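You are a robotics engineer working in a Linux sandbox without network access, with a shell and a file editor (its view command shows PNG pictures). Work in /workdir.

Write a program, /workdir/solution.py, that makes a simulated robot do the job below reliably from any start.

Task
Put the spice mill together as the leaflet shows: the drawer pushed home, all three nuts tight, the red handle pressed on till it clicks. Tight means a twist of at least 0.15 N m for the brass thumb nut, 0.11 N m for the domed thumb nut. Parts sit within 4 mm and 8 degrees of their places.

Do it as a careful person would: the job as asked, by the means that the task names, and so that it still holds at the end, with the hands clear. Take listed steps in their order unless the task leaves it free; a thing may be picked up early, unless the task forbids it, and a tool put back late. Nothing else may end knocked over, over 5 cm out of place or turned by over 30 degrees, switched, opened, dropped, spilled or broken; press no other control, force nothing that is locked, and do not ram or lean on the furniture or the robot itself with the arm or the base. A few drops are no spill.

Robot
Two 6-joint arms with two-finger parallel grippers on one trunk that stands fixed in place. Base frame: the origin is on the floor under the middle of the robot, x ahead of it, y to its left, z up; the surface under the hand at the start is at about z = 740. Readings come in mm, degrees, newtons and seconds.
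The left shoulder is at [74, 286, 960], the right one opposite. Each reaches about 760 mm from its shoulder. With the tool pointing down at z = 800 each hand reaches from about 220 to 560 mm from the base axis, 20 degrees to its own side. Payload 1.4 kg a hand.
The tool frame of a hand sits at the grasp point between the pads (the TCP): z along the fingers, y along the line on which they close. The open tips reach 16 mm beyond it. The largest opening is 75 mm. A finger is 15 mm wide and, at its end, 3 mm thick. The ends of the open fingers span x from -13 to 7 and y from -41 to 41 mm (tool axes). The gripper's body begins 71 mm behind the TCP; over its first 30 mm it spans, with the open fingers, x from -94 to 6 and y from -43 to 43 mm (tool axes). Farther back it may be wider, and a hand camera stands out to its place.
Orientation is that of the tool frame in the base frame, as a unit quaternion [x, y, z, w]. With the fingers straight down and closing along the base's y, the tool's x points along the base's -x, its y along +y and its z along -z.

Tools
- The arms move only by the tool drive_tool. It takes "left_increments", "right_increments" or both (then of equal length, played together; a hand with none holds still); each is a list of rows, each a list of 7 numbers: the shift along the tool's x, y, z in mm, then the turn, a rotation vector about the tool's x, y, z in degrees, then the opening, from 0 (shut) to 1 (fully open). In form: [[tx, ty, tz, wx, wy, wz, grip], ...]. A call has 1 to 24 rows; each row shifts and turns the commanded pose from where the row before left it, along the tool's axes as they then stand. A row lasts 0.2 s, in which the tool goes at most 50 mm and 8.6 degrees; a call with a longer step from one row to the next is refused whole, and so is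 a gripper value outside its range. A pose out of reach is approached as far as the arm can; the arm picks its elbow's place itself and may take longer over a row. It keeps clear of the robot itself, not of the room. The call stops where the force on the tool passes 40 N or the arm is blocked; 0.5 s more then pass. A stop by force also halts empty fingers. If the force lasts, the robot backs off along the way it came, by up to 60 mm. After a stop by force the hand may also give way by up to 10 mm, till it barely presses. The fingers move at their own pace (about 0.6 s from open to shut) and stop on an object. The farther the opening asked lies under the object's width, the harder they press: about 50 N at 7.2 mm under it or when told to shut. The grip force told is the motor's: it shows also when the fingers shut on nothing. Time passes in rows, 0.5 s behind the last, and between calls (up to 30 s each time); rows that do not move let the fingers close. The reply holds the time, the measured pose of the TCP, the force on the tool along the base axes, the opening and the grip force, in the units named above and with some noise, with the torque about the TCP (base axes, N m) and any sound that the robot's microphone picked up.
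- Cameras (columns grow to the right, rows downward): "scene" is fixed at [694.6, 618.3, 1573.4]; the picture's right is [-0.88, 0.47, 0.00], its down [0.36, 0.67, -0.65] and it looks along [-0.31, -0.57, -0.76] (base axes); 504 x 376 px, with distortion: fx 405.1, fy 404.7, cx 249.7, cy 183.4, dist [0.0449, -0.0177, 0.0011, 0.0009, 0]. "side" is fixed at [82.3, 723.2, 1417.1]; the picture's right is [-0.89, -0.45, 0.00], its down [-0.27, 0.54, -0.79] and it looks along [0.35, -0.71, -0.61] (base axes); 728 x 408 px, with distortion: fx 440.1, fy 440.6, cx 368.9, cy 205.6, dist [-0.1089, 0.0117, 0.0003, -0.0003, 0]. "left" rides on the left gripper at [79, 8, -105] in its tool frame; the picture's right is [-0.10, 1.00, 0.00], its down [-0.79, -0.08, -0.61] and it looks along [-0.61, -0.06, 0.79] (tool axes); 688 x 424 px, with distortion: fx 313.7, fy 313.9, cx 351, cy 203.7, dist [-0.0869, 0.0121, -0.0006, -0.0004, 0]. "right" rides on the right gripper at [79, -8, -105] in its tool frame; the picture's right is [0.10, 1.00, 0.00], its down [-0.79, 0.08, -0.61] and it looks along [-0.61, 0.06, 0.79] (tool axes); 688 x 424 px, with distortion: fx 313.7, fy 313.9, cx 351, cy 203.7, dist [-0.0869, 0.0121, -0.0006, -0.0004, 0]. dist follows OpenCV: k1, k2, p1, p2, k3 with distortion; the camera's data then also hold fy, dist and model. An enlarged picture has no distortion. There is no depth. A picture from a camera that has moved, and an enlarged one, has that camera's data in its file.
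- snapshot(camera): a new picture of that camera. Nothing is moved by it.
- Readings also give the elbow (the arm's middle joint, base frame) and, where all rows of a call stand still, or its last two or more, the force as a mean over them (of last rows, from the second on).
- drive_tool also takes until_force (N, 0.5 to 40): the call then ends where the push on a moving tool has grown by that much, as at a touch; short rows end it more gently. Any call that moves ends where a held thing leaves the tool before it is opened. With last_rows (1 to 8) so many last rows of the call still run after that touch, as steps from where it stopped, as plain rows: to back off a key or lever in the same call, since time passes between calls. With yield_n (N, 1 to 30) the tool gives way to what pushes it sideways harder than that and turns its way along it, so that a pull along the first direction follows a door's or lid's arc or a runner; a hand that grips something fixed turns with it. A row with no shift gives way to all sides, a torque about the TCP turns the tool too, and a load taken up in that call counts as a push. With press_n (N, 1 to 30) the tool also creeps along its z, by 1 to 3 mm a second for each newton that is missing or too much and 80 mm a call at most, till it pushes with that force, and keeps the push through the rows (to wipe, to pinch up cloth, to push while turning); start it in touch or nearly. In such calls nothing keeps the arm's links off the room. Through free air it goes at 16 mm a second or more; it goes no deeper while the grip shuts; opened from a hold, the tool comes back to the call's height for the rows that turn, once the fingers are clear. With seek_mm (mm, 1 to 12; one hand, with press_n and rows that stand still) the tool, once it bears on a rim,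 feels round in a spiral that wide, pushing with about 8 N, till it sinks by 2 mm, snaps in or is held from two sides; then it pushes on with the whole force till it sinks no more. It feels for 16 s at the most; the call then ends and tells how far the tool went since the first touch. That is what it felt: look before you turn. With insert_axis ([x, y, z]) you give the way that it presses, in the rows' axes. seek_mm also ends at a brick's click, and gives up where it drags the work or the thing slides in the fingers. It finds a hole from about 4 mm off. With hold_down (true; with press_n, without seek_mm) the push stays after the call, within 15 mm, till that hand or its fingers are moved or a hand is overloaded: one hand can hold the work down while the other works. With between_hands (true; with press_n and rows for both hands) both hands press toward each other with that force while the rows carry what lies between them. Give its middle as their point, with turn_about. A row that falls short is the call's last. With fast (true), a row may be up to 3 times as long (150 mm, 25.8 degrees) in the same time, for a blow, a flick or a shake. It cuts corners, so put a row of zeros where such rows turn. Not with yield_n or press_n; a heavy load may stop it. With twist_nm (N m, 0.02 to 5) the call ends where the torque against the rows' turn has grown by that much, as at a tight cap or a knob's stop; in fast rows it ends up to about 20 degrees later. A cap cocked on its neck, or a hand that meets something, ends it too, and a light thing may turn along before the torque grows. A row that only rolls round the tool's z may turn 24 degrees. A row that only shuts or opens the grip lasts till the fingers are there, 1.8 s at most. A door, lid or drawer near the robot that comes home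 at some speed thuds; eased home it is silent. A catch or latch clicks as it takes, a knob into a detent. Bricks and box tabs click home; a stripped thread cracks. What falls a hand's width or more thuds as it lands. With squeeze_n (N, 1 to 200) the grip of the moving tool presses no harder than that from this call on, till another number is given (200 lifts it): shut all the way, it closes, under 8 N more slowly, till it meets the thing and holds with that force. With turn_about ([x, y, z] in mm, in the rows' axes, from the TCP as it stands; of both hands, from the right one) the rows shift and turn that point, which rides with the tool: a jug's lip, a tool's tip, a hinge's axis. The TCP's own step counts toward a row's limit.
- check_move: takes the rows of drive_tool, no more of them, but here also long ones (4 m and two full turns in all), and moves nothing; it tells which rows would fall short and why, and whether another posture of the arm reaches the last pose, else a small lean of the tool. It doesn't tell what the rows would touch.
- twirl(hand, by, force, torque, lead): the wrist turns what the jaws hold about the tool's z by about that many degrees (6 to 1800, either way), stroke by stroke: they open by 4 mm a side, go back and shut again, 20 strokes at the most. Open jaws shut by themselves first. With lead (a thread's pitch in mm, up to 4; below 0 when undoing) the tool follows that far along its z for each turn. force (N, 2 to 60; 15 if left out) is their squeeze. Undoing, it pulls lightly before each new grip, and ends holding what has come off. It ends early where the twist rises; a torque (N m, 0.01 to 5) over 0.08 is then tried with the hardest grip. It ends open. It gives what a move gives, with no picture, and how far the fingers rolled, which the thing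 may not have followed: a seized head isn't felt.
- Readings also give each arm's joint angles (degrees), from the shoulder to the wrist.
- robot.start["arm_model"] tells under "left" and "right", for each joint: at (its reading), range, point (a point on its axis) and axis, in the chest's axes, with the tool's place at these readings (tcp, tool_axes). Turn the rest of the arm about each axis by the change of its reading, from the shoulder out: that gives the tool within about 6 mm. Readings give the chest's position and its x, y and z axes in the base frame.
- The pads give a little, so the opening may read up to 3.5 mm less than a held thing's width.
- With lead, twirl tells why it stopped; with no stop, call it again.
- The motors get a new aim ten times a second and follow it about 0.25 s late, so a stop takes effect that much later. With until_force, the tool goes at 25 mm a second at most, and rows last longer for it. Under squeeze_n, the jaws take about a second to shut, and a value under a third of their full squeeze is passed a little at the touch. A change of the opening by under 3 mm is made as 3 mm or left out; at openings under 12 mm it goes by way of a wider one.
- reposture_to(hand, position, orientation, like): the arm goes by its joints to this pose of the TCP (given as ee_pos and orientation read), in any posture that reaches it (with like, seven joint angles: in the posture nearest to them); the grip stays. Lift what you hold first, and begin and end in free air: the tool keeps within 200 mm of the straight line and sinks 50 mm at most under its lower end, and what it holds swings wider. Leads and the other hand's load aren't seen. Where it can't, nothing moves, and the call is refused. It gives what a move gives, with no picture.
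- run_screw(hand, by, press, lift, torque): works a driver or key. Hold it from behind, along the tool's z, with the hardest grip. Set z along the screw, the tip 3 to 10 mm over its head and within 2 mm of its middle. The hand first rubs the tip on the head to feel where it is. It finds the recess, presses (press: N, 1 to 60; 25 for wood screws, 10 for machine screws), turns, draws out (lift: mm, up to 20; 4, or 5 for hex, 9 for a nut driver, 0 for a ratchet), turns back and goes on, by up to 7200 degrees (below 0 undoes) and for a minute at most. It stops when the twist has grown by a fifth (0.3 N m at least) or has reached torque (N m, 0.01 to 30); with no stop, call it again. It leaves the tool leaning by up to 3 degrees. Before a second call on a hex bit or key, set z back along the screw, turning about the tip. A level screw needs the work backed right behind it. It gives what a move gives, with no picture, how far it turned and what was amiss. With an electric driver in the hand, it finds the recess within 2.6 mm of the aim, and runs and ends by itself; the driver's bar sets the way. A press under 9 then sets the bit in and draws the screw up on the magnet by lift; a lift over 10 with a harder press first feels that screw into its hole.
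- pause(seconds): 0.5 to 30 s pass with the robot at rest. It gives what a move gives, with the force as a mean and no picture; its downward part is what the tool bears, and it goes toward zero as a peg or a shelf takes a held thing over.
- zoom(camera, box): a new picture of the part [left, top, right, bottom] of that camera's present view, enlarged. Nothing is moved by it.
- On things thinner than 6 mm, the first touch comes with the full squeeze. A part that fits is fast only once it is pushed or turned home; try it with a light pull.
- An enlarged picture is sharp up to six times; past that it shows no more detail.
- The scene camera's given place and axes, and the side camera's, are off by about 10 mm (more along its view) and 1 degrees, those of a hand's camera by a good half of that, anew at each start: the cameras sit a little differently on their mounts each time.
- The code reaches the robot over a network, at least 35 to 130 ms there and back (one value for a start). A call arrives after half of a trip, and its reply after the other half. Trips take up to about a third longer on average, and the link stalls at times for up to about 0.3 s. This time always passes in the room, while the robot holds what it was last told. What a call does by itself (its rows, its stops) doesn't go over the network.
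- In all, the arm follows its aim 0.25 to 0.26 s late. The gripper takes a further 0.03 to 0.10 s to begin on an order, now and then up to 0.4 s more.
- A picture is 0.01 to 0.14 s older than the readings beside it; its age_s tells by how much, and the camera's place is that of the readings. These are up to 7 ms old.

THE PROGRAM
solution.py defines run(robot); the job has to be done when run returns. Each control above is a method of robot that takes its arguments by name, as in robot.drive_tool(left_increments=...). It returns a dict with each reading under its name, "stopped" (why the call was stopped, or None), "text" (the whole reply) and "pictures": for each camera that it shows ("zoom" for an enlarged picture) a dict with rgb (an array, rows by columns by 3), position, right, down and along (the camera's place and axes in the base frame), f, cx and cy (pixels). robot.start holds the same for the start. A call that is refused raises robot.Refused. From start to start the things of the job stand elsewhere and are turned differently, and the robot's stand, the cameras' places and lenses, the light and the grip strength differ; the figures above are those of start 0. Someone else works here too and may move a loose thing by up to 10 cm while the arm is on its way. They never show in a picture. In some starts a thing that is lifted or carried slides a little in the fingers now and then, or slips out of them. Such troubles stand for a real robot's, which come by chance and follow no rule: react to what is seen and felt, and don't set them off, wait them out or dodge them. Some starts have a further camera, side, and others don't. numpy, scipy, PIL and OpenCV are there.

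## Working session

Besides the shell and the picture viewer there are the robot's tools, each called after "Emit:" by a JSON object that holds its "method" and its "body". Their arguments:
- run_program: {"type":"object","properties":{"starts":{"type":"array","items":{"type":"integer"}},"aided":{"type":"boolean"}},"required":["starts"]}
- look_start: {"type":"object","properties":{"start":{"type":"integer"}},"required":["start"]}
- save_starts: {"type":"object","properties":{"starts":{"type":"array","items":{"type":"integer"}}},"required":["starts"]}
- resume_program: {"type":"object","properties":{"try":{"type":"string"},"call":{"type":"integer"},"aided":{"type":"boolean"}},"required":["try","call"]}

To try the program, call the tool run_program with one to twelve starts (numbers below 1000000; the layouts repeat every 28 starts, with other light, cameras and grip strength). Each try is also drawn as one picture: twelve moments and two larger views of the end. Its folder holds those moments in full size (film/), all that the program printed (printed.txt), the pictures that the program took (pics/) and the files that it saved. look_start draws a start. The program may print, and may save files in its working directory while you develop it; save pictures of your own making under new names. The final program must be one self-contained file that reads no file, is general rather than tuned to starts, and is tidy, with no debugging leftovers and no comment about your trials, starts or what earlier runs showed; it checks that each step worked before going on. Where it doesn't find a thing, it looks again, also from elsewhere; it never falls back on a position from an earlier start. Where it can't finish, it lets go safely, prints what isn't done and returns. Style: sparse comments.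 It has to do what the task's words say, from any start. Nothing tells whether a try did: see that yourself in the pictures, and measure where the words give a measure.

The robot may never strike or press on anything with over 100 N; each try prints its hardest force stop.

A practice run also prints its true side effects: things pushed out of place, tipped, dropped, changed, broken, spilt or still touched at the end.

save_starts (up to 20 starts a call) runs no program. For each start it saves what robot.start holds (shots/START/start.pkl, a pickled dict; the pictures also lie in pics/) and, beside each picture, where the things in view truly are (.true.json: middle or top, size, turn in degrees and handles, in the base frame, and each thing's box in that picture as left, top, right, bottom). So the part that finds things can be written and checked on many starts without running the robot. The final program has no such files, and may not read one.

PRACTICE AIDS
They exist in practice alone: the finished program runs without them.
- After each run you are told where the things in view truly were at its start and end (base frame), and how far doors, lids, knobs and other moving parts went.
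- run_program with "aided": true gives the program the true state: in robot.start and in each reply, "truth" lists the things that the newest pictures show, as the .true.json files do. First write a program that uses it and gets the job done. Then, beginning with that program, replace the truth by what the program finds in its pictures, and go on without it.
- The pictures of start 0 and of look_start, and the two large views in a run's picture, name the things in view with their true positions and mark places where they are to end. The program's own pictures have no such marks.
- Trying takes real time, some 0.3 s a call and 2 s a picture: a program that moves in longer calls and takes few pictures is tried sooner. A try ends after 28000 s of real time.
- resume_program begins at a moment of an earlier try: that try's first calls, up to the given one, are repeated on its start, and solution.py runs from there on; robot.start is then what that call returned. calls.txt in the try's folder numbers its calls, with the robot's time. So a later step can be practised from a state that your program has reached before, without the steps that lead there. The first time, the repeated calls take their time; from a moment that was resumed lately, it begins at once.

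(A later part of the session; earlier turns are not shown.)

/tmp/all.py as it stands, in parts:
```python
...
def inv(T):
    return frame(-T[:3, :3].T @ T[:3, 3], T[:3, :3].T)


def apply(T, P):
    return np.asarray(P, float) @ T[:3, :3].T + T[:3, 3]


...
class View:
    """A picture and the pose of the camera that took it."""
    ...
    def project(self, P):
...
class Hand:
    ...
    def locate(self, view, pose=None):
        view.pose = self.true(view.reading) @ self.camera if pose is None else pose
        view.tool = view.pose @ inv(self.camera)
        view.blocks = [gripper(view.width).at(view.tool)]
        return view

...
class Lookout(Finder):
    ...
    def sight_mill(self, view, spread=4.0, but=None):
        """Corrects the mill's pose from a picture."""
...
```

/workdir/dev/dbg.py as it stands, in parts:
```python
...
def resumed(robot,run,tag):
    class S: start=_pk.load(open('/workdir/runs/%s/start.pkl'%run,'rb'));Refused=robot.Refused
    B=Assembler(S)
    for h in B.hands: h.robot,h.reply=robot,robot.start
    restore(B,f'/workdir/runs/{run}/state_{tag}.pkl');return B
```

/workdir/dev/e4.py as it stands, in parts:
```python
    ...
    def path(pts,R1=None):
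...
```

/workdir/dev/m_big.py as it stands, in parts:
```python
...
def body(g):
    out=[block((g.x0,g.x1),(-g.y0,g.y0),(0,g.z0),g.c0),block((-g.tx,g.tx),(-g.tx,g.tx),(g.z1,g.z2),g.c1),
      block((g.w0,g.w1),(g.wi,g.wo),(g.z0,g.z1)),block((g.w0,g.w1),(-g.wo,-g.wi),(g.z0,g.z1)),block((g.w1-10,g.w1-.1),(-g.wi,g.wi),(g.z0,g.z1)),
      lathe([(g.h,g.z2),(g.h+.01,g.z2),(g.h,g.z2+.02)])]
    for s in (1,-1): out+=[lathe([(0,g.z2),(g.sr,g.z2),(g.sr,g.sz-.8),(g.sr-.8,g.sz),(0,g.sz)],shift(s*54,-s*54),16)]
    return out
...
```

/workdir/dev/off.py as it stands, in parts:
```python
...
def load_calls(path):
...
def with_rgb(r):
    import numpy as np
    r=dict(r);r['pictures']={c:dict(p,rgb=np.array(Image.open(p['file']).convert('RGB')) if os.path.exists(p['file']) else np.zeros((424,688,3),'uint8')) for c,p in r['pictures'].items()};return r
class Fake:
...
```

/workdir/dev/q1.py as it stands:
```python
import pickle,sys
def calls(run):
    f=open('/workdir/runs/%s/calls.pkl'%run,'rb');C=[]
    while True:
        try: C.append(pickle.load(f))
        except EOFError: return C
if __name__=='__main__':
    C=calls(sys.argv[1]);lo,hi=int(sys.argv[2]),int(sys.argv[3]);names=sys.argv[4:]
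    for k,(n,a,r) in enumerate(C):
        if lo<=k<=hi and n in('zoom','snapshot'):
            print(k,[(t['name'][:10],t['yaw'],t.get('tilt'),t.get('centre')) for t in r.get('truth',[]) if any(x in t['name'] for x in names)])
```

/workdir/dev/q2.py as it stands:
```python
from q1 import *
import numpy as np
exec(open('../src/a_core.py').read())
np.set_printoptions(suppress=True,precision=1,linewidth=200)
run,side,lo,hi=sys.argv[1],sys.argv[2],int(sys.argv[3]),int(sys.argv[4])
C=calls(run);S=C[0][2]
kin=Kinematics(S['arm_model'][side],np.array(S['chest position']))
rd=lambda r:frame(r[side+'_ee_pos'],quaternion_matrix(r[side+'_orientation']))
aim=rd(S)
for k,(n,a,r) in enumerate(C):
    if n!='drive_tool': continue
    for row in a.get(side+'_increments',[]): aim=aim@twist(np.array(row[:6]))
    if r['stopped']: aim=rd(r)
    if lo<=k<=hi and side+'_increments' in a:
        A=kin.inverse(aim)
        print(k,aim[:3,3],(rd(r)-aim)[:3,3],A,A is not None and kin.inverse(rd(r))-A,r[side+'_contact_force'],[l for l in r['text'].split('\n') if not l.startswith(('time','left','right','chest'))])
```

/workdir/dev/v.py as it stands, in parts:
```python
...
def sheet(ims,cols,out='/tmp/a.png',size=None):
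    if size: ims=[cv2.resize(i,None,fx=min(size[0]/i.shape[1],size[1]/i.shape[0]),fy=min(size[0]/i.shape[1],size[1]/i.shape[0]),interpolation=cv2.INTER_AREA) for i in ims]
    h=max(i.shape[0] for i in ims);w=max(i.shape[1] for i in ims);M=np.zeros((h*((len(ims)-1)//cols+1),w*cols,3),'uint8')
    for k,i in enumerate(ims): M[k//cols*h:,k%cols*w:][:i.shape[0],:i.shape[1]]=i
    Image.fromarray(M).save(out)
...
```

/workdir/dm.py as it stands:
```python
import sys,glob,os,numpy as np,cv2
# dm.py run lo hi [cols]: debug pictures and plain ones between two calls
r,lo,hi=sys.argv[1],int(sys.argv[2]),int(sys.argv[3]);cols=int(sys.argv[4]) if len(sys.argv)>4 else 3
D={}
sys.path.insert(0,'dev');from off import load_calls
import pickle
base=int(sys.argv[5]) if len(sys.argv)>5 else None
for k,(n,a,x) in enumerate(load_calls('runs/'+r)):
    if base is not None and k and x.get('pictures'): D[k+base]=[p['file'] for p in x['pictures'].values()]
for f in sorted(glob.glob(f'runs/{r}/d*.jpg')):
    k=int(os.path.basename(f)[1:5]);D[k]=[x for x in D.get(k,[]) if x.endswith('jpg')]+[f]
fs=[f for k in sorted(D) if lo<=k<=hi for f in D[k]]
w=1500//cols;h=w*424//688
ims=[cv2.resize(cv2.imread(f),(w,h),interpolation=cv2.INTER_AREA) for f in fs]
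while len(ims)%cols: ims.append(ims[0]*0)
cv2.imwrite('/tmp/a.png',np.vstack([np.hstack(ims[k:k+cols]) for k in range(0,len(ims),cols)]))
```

View /tmp/a.png

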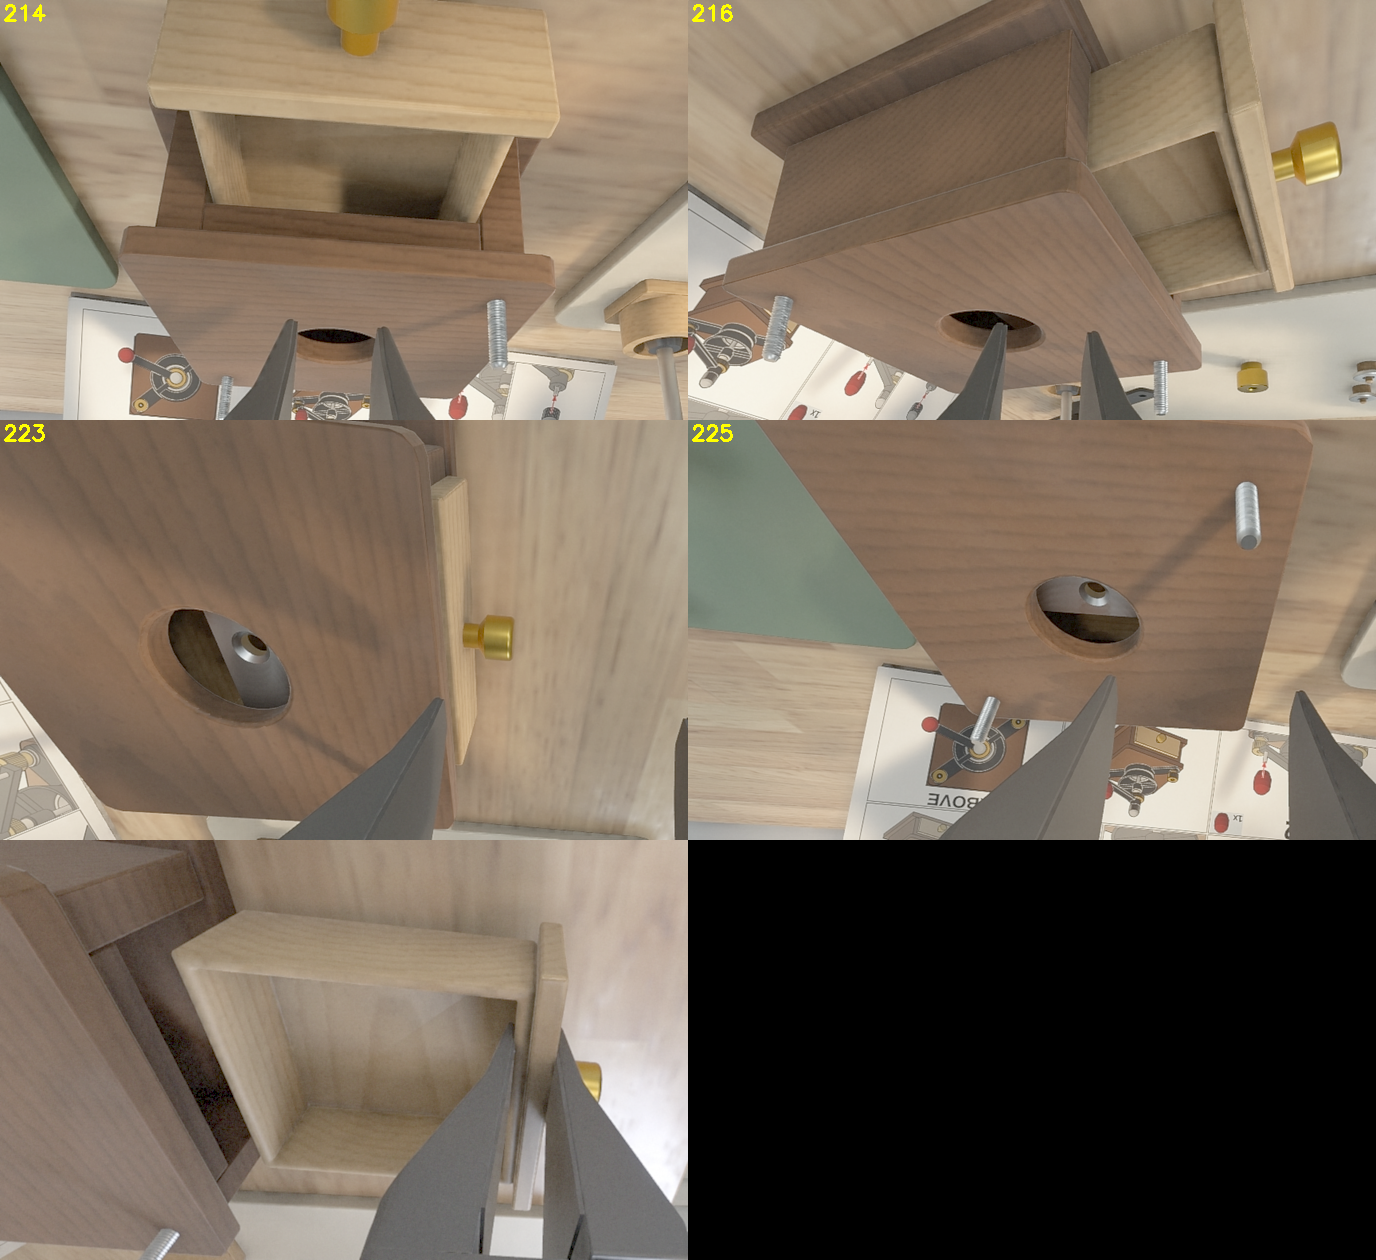

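```bash
cd /workdir; cat > dev/w.py <<'E'
# offline helpers for full runs: W=World(run,tag); W.view(k)
from v import *
import _pickle as _pk
exec(open('/workdir/dev/dbg.py').read())
class _L: calls=0;truth=None
_LOG=[None,_L]
def DEBUG(*a): pass
def dump(*a): pass
def World(run,tag):
    C=load_calls('/workdir/runs/'+run)
    class R: start=with_rgb(C[0][2]);Refused=Fake.Refused
    B=resumed(R,run,tag);B.C=C
    def at(k):
        for h in B.hands: h.reply=[r for n,a,r in C[:k+1] if 'left_ee_pos' in r][-1]
    def view(k):
        at(k);n,a,r=C[k];h=B.hands[a['camera']=='right'];v=View(list(with_rgb(r)['pictures'].values())[0]);v.hand=h;v.width=h.width;v.reading=v.given@inv(h.nominal)
        v.truth=r.get('truth');return h.locate(v)
    B.view,B.at=view,at
    return B
E
cat > /tmp/x.py <<'E'
import sys;sys.path.insert(0,'/workdir/dev')
from w import *
ims=[]
for run,k in (('031_start33',171),('031_start31',214)):
  B=World(run,0);v=B.view(k)
  if run[-1]=='1': B=World(run,1);v=B.view(k)
  B.sight_mill(v,but=B.parts['drawer']);B.sight_mill(v,but=B.parts['drawer'])
  im=cv2.resize(np.uint8(255*(v.rgb/255)**0.45),None,fx=2,fy=2,interpolation=cv2.INTER_CUBIC)
  for z in (48,51,54,57,60):
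    for y in (-30,0,30):
      u=v.project(apply(B.body.pose,(-62.2,y,z)))*2+.5;cv2.circle(im,tuple(int(x) for x in u),2,(0,255,0) if z!=54 else (255,0,0),-1)
  ims.append(im[:800,:700] if run[-1]=='3' else im[250:650,300:1100])
sheet(ims,2)
E
cd dev; python3 /tmp/x.py
```

```text
mill [0.55] [ 1.42 -0.67 -0.34] [-0.01 -0.3   0.07]
mill [0.55] [ 0.4  -0.03 -0.35] [-0.02 -0.3  -0.  ]
mill [0.63] [ 0.18  0.73 -0.36] [-0.06  0.1   1.08]
mill [0.63] [-0.09 -0.07 -0.35] [-0.06  0.08  0.03]
```

View /tmp/a.png

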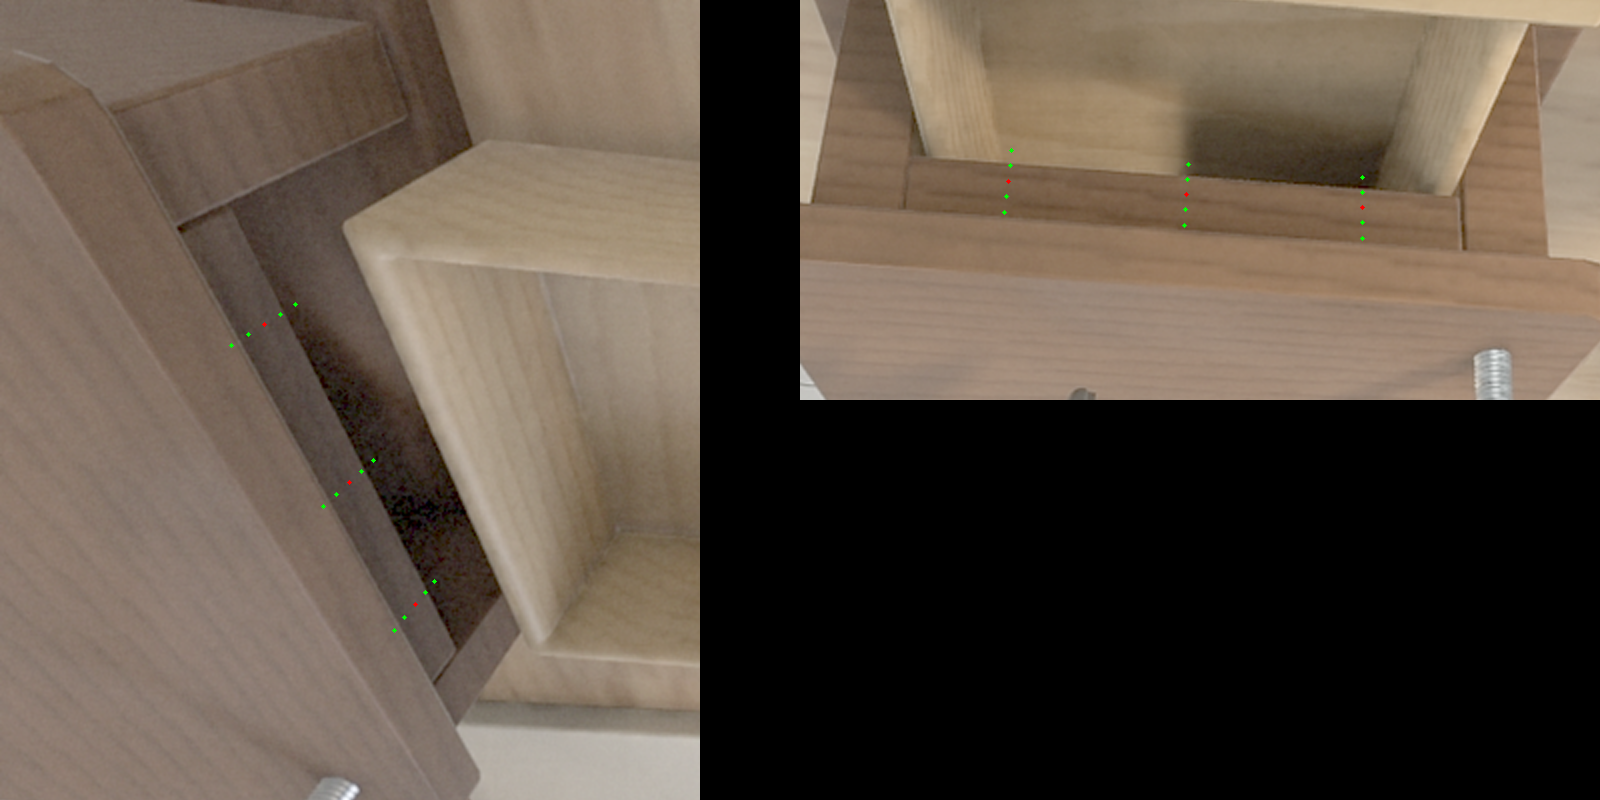

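```bash
cd /workdir; awk '/===== step 1 /,/===== step 2 /' runs/031_start34/out.txt | head -24 | cut -c1-170; cd dev; python3 q1.py 031_start34 67 80 drawer wooden; python3 q2.py 031_start34 right 68 79 | cut -c1-220; cd ..; python3 dm.py 031_start34 62 84 3
```

```text
[60 118s] ===== step 1 put the drawer in
[60 118s] place [ 307.81 -168.5   740.  ] [ 439.93 -225.38  739.45] in the way {}
[60 118s] route drawer right 0 1.19 1.06 True [ 350.46 -270.55  753.28] 1.0
[62 124s] examine drawer [0.66] [ 347.85 -654.18  771.62] [-1.43 -1.55  0.8 ] 1.0
[67 133s] pick drawer right 0 off [-0.62 -0.27 -3.43] width 12.2
[70 139s] load drawer [0.67] (array([0.22, 0.04, 0.21]), array([-0.05,  0.6 , -0.23]))
[70 139s] mill [0.74] [ 1.22  0.86 -0.72] [-0.17 -0.13  0.04]
[74 147s] load drawer [0.65] (array([-0.08,  0.03, -0.1 ]), array([-0.47,  0.07,  0.03]))
[74 147s] mill [0.7] [ 0.12  0.41 -1.14] [-0.18  0.07  0.09]
[78 157s] slid [-114.98    4.42   13.04]
[80 159s] load drawer [0.68] (array([ 0.1 , -0.01, -0.13]), array([-0.3 ,  0.06,  0.04]))
[80 159s] mill [0.73] [-0.58 -1.72 -1.39] [-0.23 -0.18 -0.05]
[84 166s] load drawer [0.66] (array([-0.04,  0.02,  0.01]), array([-0.01,  0.04, -0.01]))
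[84 166s] mill [0.68] [ 0.53 -0.62 -1.52] [-0.3  -0.27 -0.01]
[88 176s] slid [-110.24    6.73   13.08]
[90 178s] load drawer [0.68] (array([ 0.08, -0.03, -0.05]), array([ 0.02,  0.03, -0.  ]))
[90 178s] mill [0.71] [ 0.2  -2.76 -1.61] [-0.33 -0.16 -0.25]
[94 186s] load drawer [0.67] (array([-0.06,  0.03,  0.03]), array([ 0.02,  0.1 , -0.06]))
[94 186s] mill [0.67] [ 0.09  1.04 -1.  ] [-0.26 -0.48  0.16]
[98 196s] slid [-106.8     6.76   12.2 ]
[99 198s] TROUBLE Trouble('the drawer jams') slide_drawer:1967 < fit_drawer:2008 < attempt:2103
[104 205s] load drawer [0.65] (array([0.16, 0.06, 0.27]), array([ 0.97, -0.23,  0.17]))
[106 208s] put down drawer right 0 [-0.93 -2.01  0.9 ] [-0.6  1.9 -0.4]
[109 212s] place [ 307.81 -168.5   740.  ] [ 440.54 -226.71  739.  ] in the way {}
70 [('wooden mil', -62.0, 0, [452.0, -217.0, 790.0]), ('mill drawe', -62.0, 1, [320.0, -288.0, 784.0])]
74 [('wooden mil', -62.0, 0, [452.0, -217.0, 790.0]), ('mill drawe', -62.0, 1, [323.0, -286.0, 784.0])]
80 [('wooden mil', -62.0, 0, [452.0, -217.0, 790.0]), ('mill drawe', -62.0, 2, [325.0, -281.0, 784.0])]
68 [ 353.3 -698.2  847.5] [-1.7  1.2 -5.6] [-48.7  58.1  48.4  68.7   2.  -57.9] [-0.1  0.4  0.6 -0.3 -0.  -0.2] [0.0, 0.3, -1.0] []
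69 [ 276.8 -289.7  799.4] [ 0.3 -2.   6. ] [ -5.9   7.1 142.4  27.7   1.1  54.1] [-0.3 -1.4 -0.3  1.4  0.2 -0.5] [-1.6, -1.6, 9.0] []
71 [ 286.9 -285.7  800.4] [-7.8 -3.5  6.3] [ -4.1   8.  140.9  27.6   2.   56.1] [-0.5 -1.4 -0.3  3.2  0.6 -0.7] [-0.3, -1.2, 8.5] []
72 [ 288.7 -283.7  796.1] [-8.9 -4.1  9.9] [ -3.8   8.9 141.2  26.1   1.8  56.5] [-0.5 -2.1 -0.7  4.6  0.8 -0.7] [-2.4, -2.5, 11.8] []
73 [ 284.6 -282.2  793.3] [-4.6 -4.8 12.5] [ -3.7   9.5 141.5  26.1   1.6  56.6] [-0.6 -2.3 -1.3  4.8  0.9 -0.5] [-2.3, -3.5, 14.4] []
75 [ 281.  -280.7  791.9] [-0.7 -5.3 13.4] [ -3.2   9.9 141.4  26.8   1.8  56.9] [-0.8 -2.7 -1.2  3.9  0.6 -0.7] [-2.4, -3.8, 14.4] []
76 [ 280.2 -280.2  791.6] [ 0.7 -4.6 13.5] [ -3.    9.9 141.5  26.8   1.9  57. ] [-0.6 -2.7 -1.3  3.8  0.7 -0.6] [-2.1, -4.5, 16.7] []
77 [ 279.3 -280.4  791.2] [ 1.9 -4.  13.8] [ -3.1   9.9 141.6  26.8   1.9  57. ] [-0.5 -2.6 -1.4  3.6  0.5 -0.7] [-1.7, -4.1, 13.8] []
78 [ 307.3 -263.4  789.6] [-20.1 -15.2  17.1] [  0.8  15.4 134.9  28.3   1.8  60.9] [-1.2 -3.4 -0.8  8.2  3.2 -1.7] [-4.1, -7.4, 20.2] []
79 [ 271.3 -285.8  791.2] [ 9.5  1.7 12.9] [ -4.4   8.4 143.5  26.4   2.   55.8] [-0.2 -2.2 -1.5  1.9 -1.1 -0.2] [-1.0, -3.1, 15.7] []
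```

View /tmp/a.png

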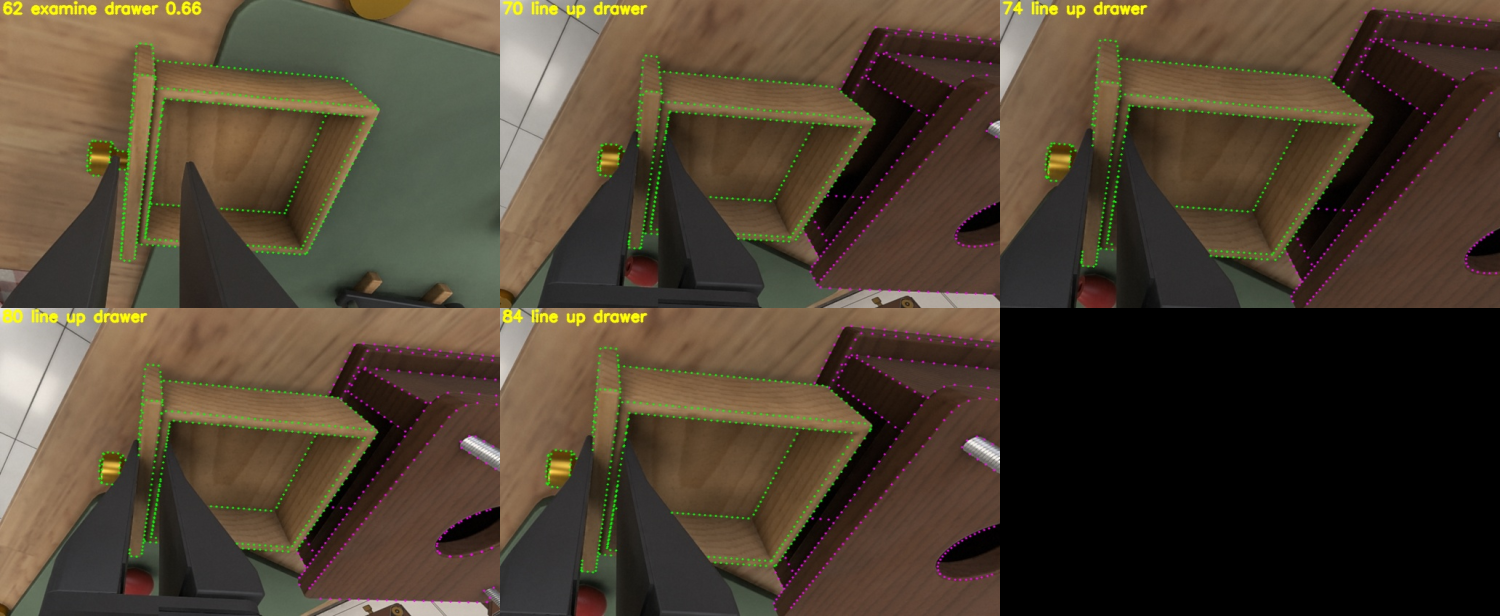

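```bash
cd /workdir/dev; grep -n -i "handle" ../runs/031_start34/out.txt | head; python3 q1.py 031_start34 0 110 handle | awk 'NF>2' | uniq -f1 | head -20; cat > /tmp/x.py <<'E'
import sys;sys.path.insert(0,'/workdir/dev')
from w import *
B=World('031_start34',0)
for p in B.parts.values(): print(p.name,p.middle,apply(inv(B.body.pose),p.middle))
E
python3 /tmp/x.py; head -c 3000 ../runs/031_start34/printed.txt
```

```text
17:[46 62s] found handle 0.77 (array([ 350.2 , -434.78,  762.79]), np.float64(-0.0)) [0.77]
4 [('red crank ', -86.0, 90, [366.0, -428.0, 763.0])]
70 [('red crank ', -85.0, 90, [366.0, -428.0, 763.0])]
body [ 440.68 -225.06  789.56] [ 0.9  0.  50.1]
spindle [530.91 -30.54 814.14] [169.15 133.01  74.25]
crank [ 447.86 -466.1   770.67] [-101.34 -218.44   31.63]
first washer [323.22  58.65 759.93] [ 23.84 306.17  20.1 ]
second washer [324.5  118.53 760.18] [ 51.97 359.05  20.24]
hopper [550.11 103.43 775.64] [246.59 243.92  35.49]
drawer [ 349.28 -652.63  770.82] [-273.4  -340.54   32.21]
wheel [ 252.48 -599.12  744.65] [-335.74 -249.17    6.04]
first brass nut [430.87  38.17 760.08] [110.71 239.37  20.18]
second brass nut [273.19 153.82 749.93] [ 22.05 413.66   9.98]
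handle [ 350.2  -434.78  762.79] [-174.42 -146.48   23.79]
spacer [ 525.37 -546.28  756.12] [ -68.31 -324.96   17.14]
ring burr [259.52  73.12 754.14] [-26.52 347.78  14.35]
domed nut [553.17 -34.11 762.05] [187.32 119.74  22.15]
Trouble: the drawer jams
Trouble: the drawer jams
Trouble: the drawer jams
Trouble: the drawer jams
Trouble: the drawer jams
Trouble: the drawer jams
Trouble: the mill is not where it was
Not done: put the drawer in; draw the mill within reach; put the ring burr in; put the spindle in; put the hopper on; put the first washer on; put the second washer on; put the first brass nut on; tighten the first brass nut; put the second brass nut on; tighten the second brass nut; put the spacer on; put the wheel on; put the crank on; put the domed nut on; run the domed nut down; tighten the domed nut; put the handle on; press the handle home; turn the crank to its place; check the drawer and clear the hands
```

```bash
cd /workdir/dev; cat > /tmp/x.py <<'E'
import sys;sys.path.insert(0,'/workdir/dev')
from w import *
C=load_calls('/workdir/runs/031_start34')
for k in range(68,80):
    n,a,r=C[k]
    if n=='drive_tool': print(k,r['right_ee_pos'],r['right_contact_force'],r['right_ft_torque'],r['right_joint angles'],r['right_elbow'])
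print(C[0][2]['arm_model']['right']['range'])
print(C[76][2]['text'])
E
python3 /tmp/x.py; ls ../runs/031_start34/film; cat ../runs/031_start34/calls.txt | sed -n '70,80p' | cut -c1-200
```

```text
68 [351.6, -697.0, 841.9] [0.0, 0.3, -1.0] [-0.03, 0.01, 0.02] [-48.7, 58.5, 0.0, 48.9, 68.5, 91.9, -58.0] [222.0, -483.9, 1098.0]
69 [277.1, -291.7, 805.4] [-1.6, -1.6, 9.0] [0.11, -0.15, -0.03] [-6.2, 5.7, 0.0, 142.1, 29.1, 91.3, 53.7] [105.8, -305.0, 1223.0]
71 [279.1, -289.2, 806.7] [-0.3, -1.2, 8.5] [0.08, -0.06, -0.02] [-4.7, 6.6, 0.0, 140.4, 30.9, 92.6, 55.3] [110.1, -303.9, 1222.0]
72 [279.8, -287.8, 806.0] [-2.4, -2.5, 11.8] [0.08, -0.1, -0.02] [-4.4, 6.8, 0.0, 140.4, 30.7, 92.6, 55.7] [111.0, -304.0, 1222.0]
73 [280.0, -287.0, 805.8] [-2.3, -3.5, 14.4] [0.12, -0.14, -0.03] [-4.3, 7.2, 0.0, 140.2, 30.9, 92.4, 56.1] [113.0, -304.0, 1221.9]
75 [280.3, -286.0, 805.3] [-2.4, -3.8, 14.4] [0.14, -0.18, -0.03] [-4.0, 7.3, 0.0, 140.1, 30.8, 92.4, 56.2] [113.0, -304.0, 1221.9]
76 [280.9, -284.8, 805.1] [-2.1, -4.5, 16.7] [0.13, -0.22, -0.07] [-3.7, 7.3, 0.0, 140.2, 30.6, 92.5, 56.3] [113.0, -303.0, 1222.1]
77 [281.2, -284.4, 805.0] [-1.7, -4.1, 13.8] [0.11, -0.19, -0.02] [-3.7, 7.2, 0.0, 140.3, 30.4, 92.3, 56.3] [113.0, -303.0, 1222.1]
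78 [287.2, -278.6, 806.7] [-4.1, -7.4, 20.2] [0.07, -0.17, -0.05] [-0.4, 12.0, 0.0, 134.1, 36.6, 95.0, 59.2] [135.0, -301.0, 1218.1]
79 [280.8, -284.1, 804.1] [-1.0, -3.1, 15.7] [0.13, -0.26, -0.03] [-4.6, 6.1, 0.0, 142.0, 28.2, 90.9, 55.5] [108.0, -304.0, 1222.0]
[[-148.0, 173.0], [-88.0, 118.0], [0.0, 0.0], [2.0, 175.0], [-88.0, 88.0], [2.0, 178.0], [-118.0, 118.0]]
time: 152.1
left_ee_pos: [243.3, 444.4, 988.5]
left_orientation: [-0.17, 0.985, 0.011, -0.013]
left_contact_force: [-0.4, 0.5, 0.8]
left_ft_torque: [0.04, 0.05, -0.02]
left_grip_width: 75.0
left_finger_force: 0.1
left_joint angles: [-34.2, 1.4, 0.0, 101.4, 77.9, 91.8, -14.6]
left_elbow: [82.0, 315.0, 1224.2]
right_ee_pos: [280.9, -284.8, 805.1]
right_orientation: [0.5, 0.866, -0.013, 0.025]
right_contact_force: [-2.1, -4.5, 16.7]
right_ft_torque: [0.13, -0.22, -0.07]
right_grip_width: 12.2
right_finger_force: 56.5
right_joint angles: [-3.7, 7.3, 0.0, 140.2, 30.6, 92.5, 56.3]
right_elbow: [113.0, -303.0, 1222.1]
right joints allow a turn about the tool's z of: [60.0, -190.0]
chest position: [-0.2, 0.2, 960.1]
chest axes: [[1.0, 0.0, 0.0002], [0.0, 1.0, -0.0001], [-0.0002, 0.0001, 1.0]]
00_0s.png
01_26s.png
02_56s.png
03_112s.png
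04_142s.png
05_178s.png
06_234s.png
07_292s.png
08_363s.png
09_453s.png
10_595s.png
11_721s.png
70 139.0 s zoom
71 141.8 s drive_tool
72 144.3 s drive_tool
73 146.9 s drive_tool
74 146.9 s zoom
75 149.6 s drive_tool
76 152.1 s drive_tool
77 154.7 s drive_tool
78 156.6 s drive_tool
79 158.6 s drive_tool
80 158.7 s zoom
```

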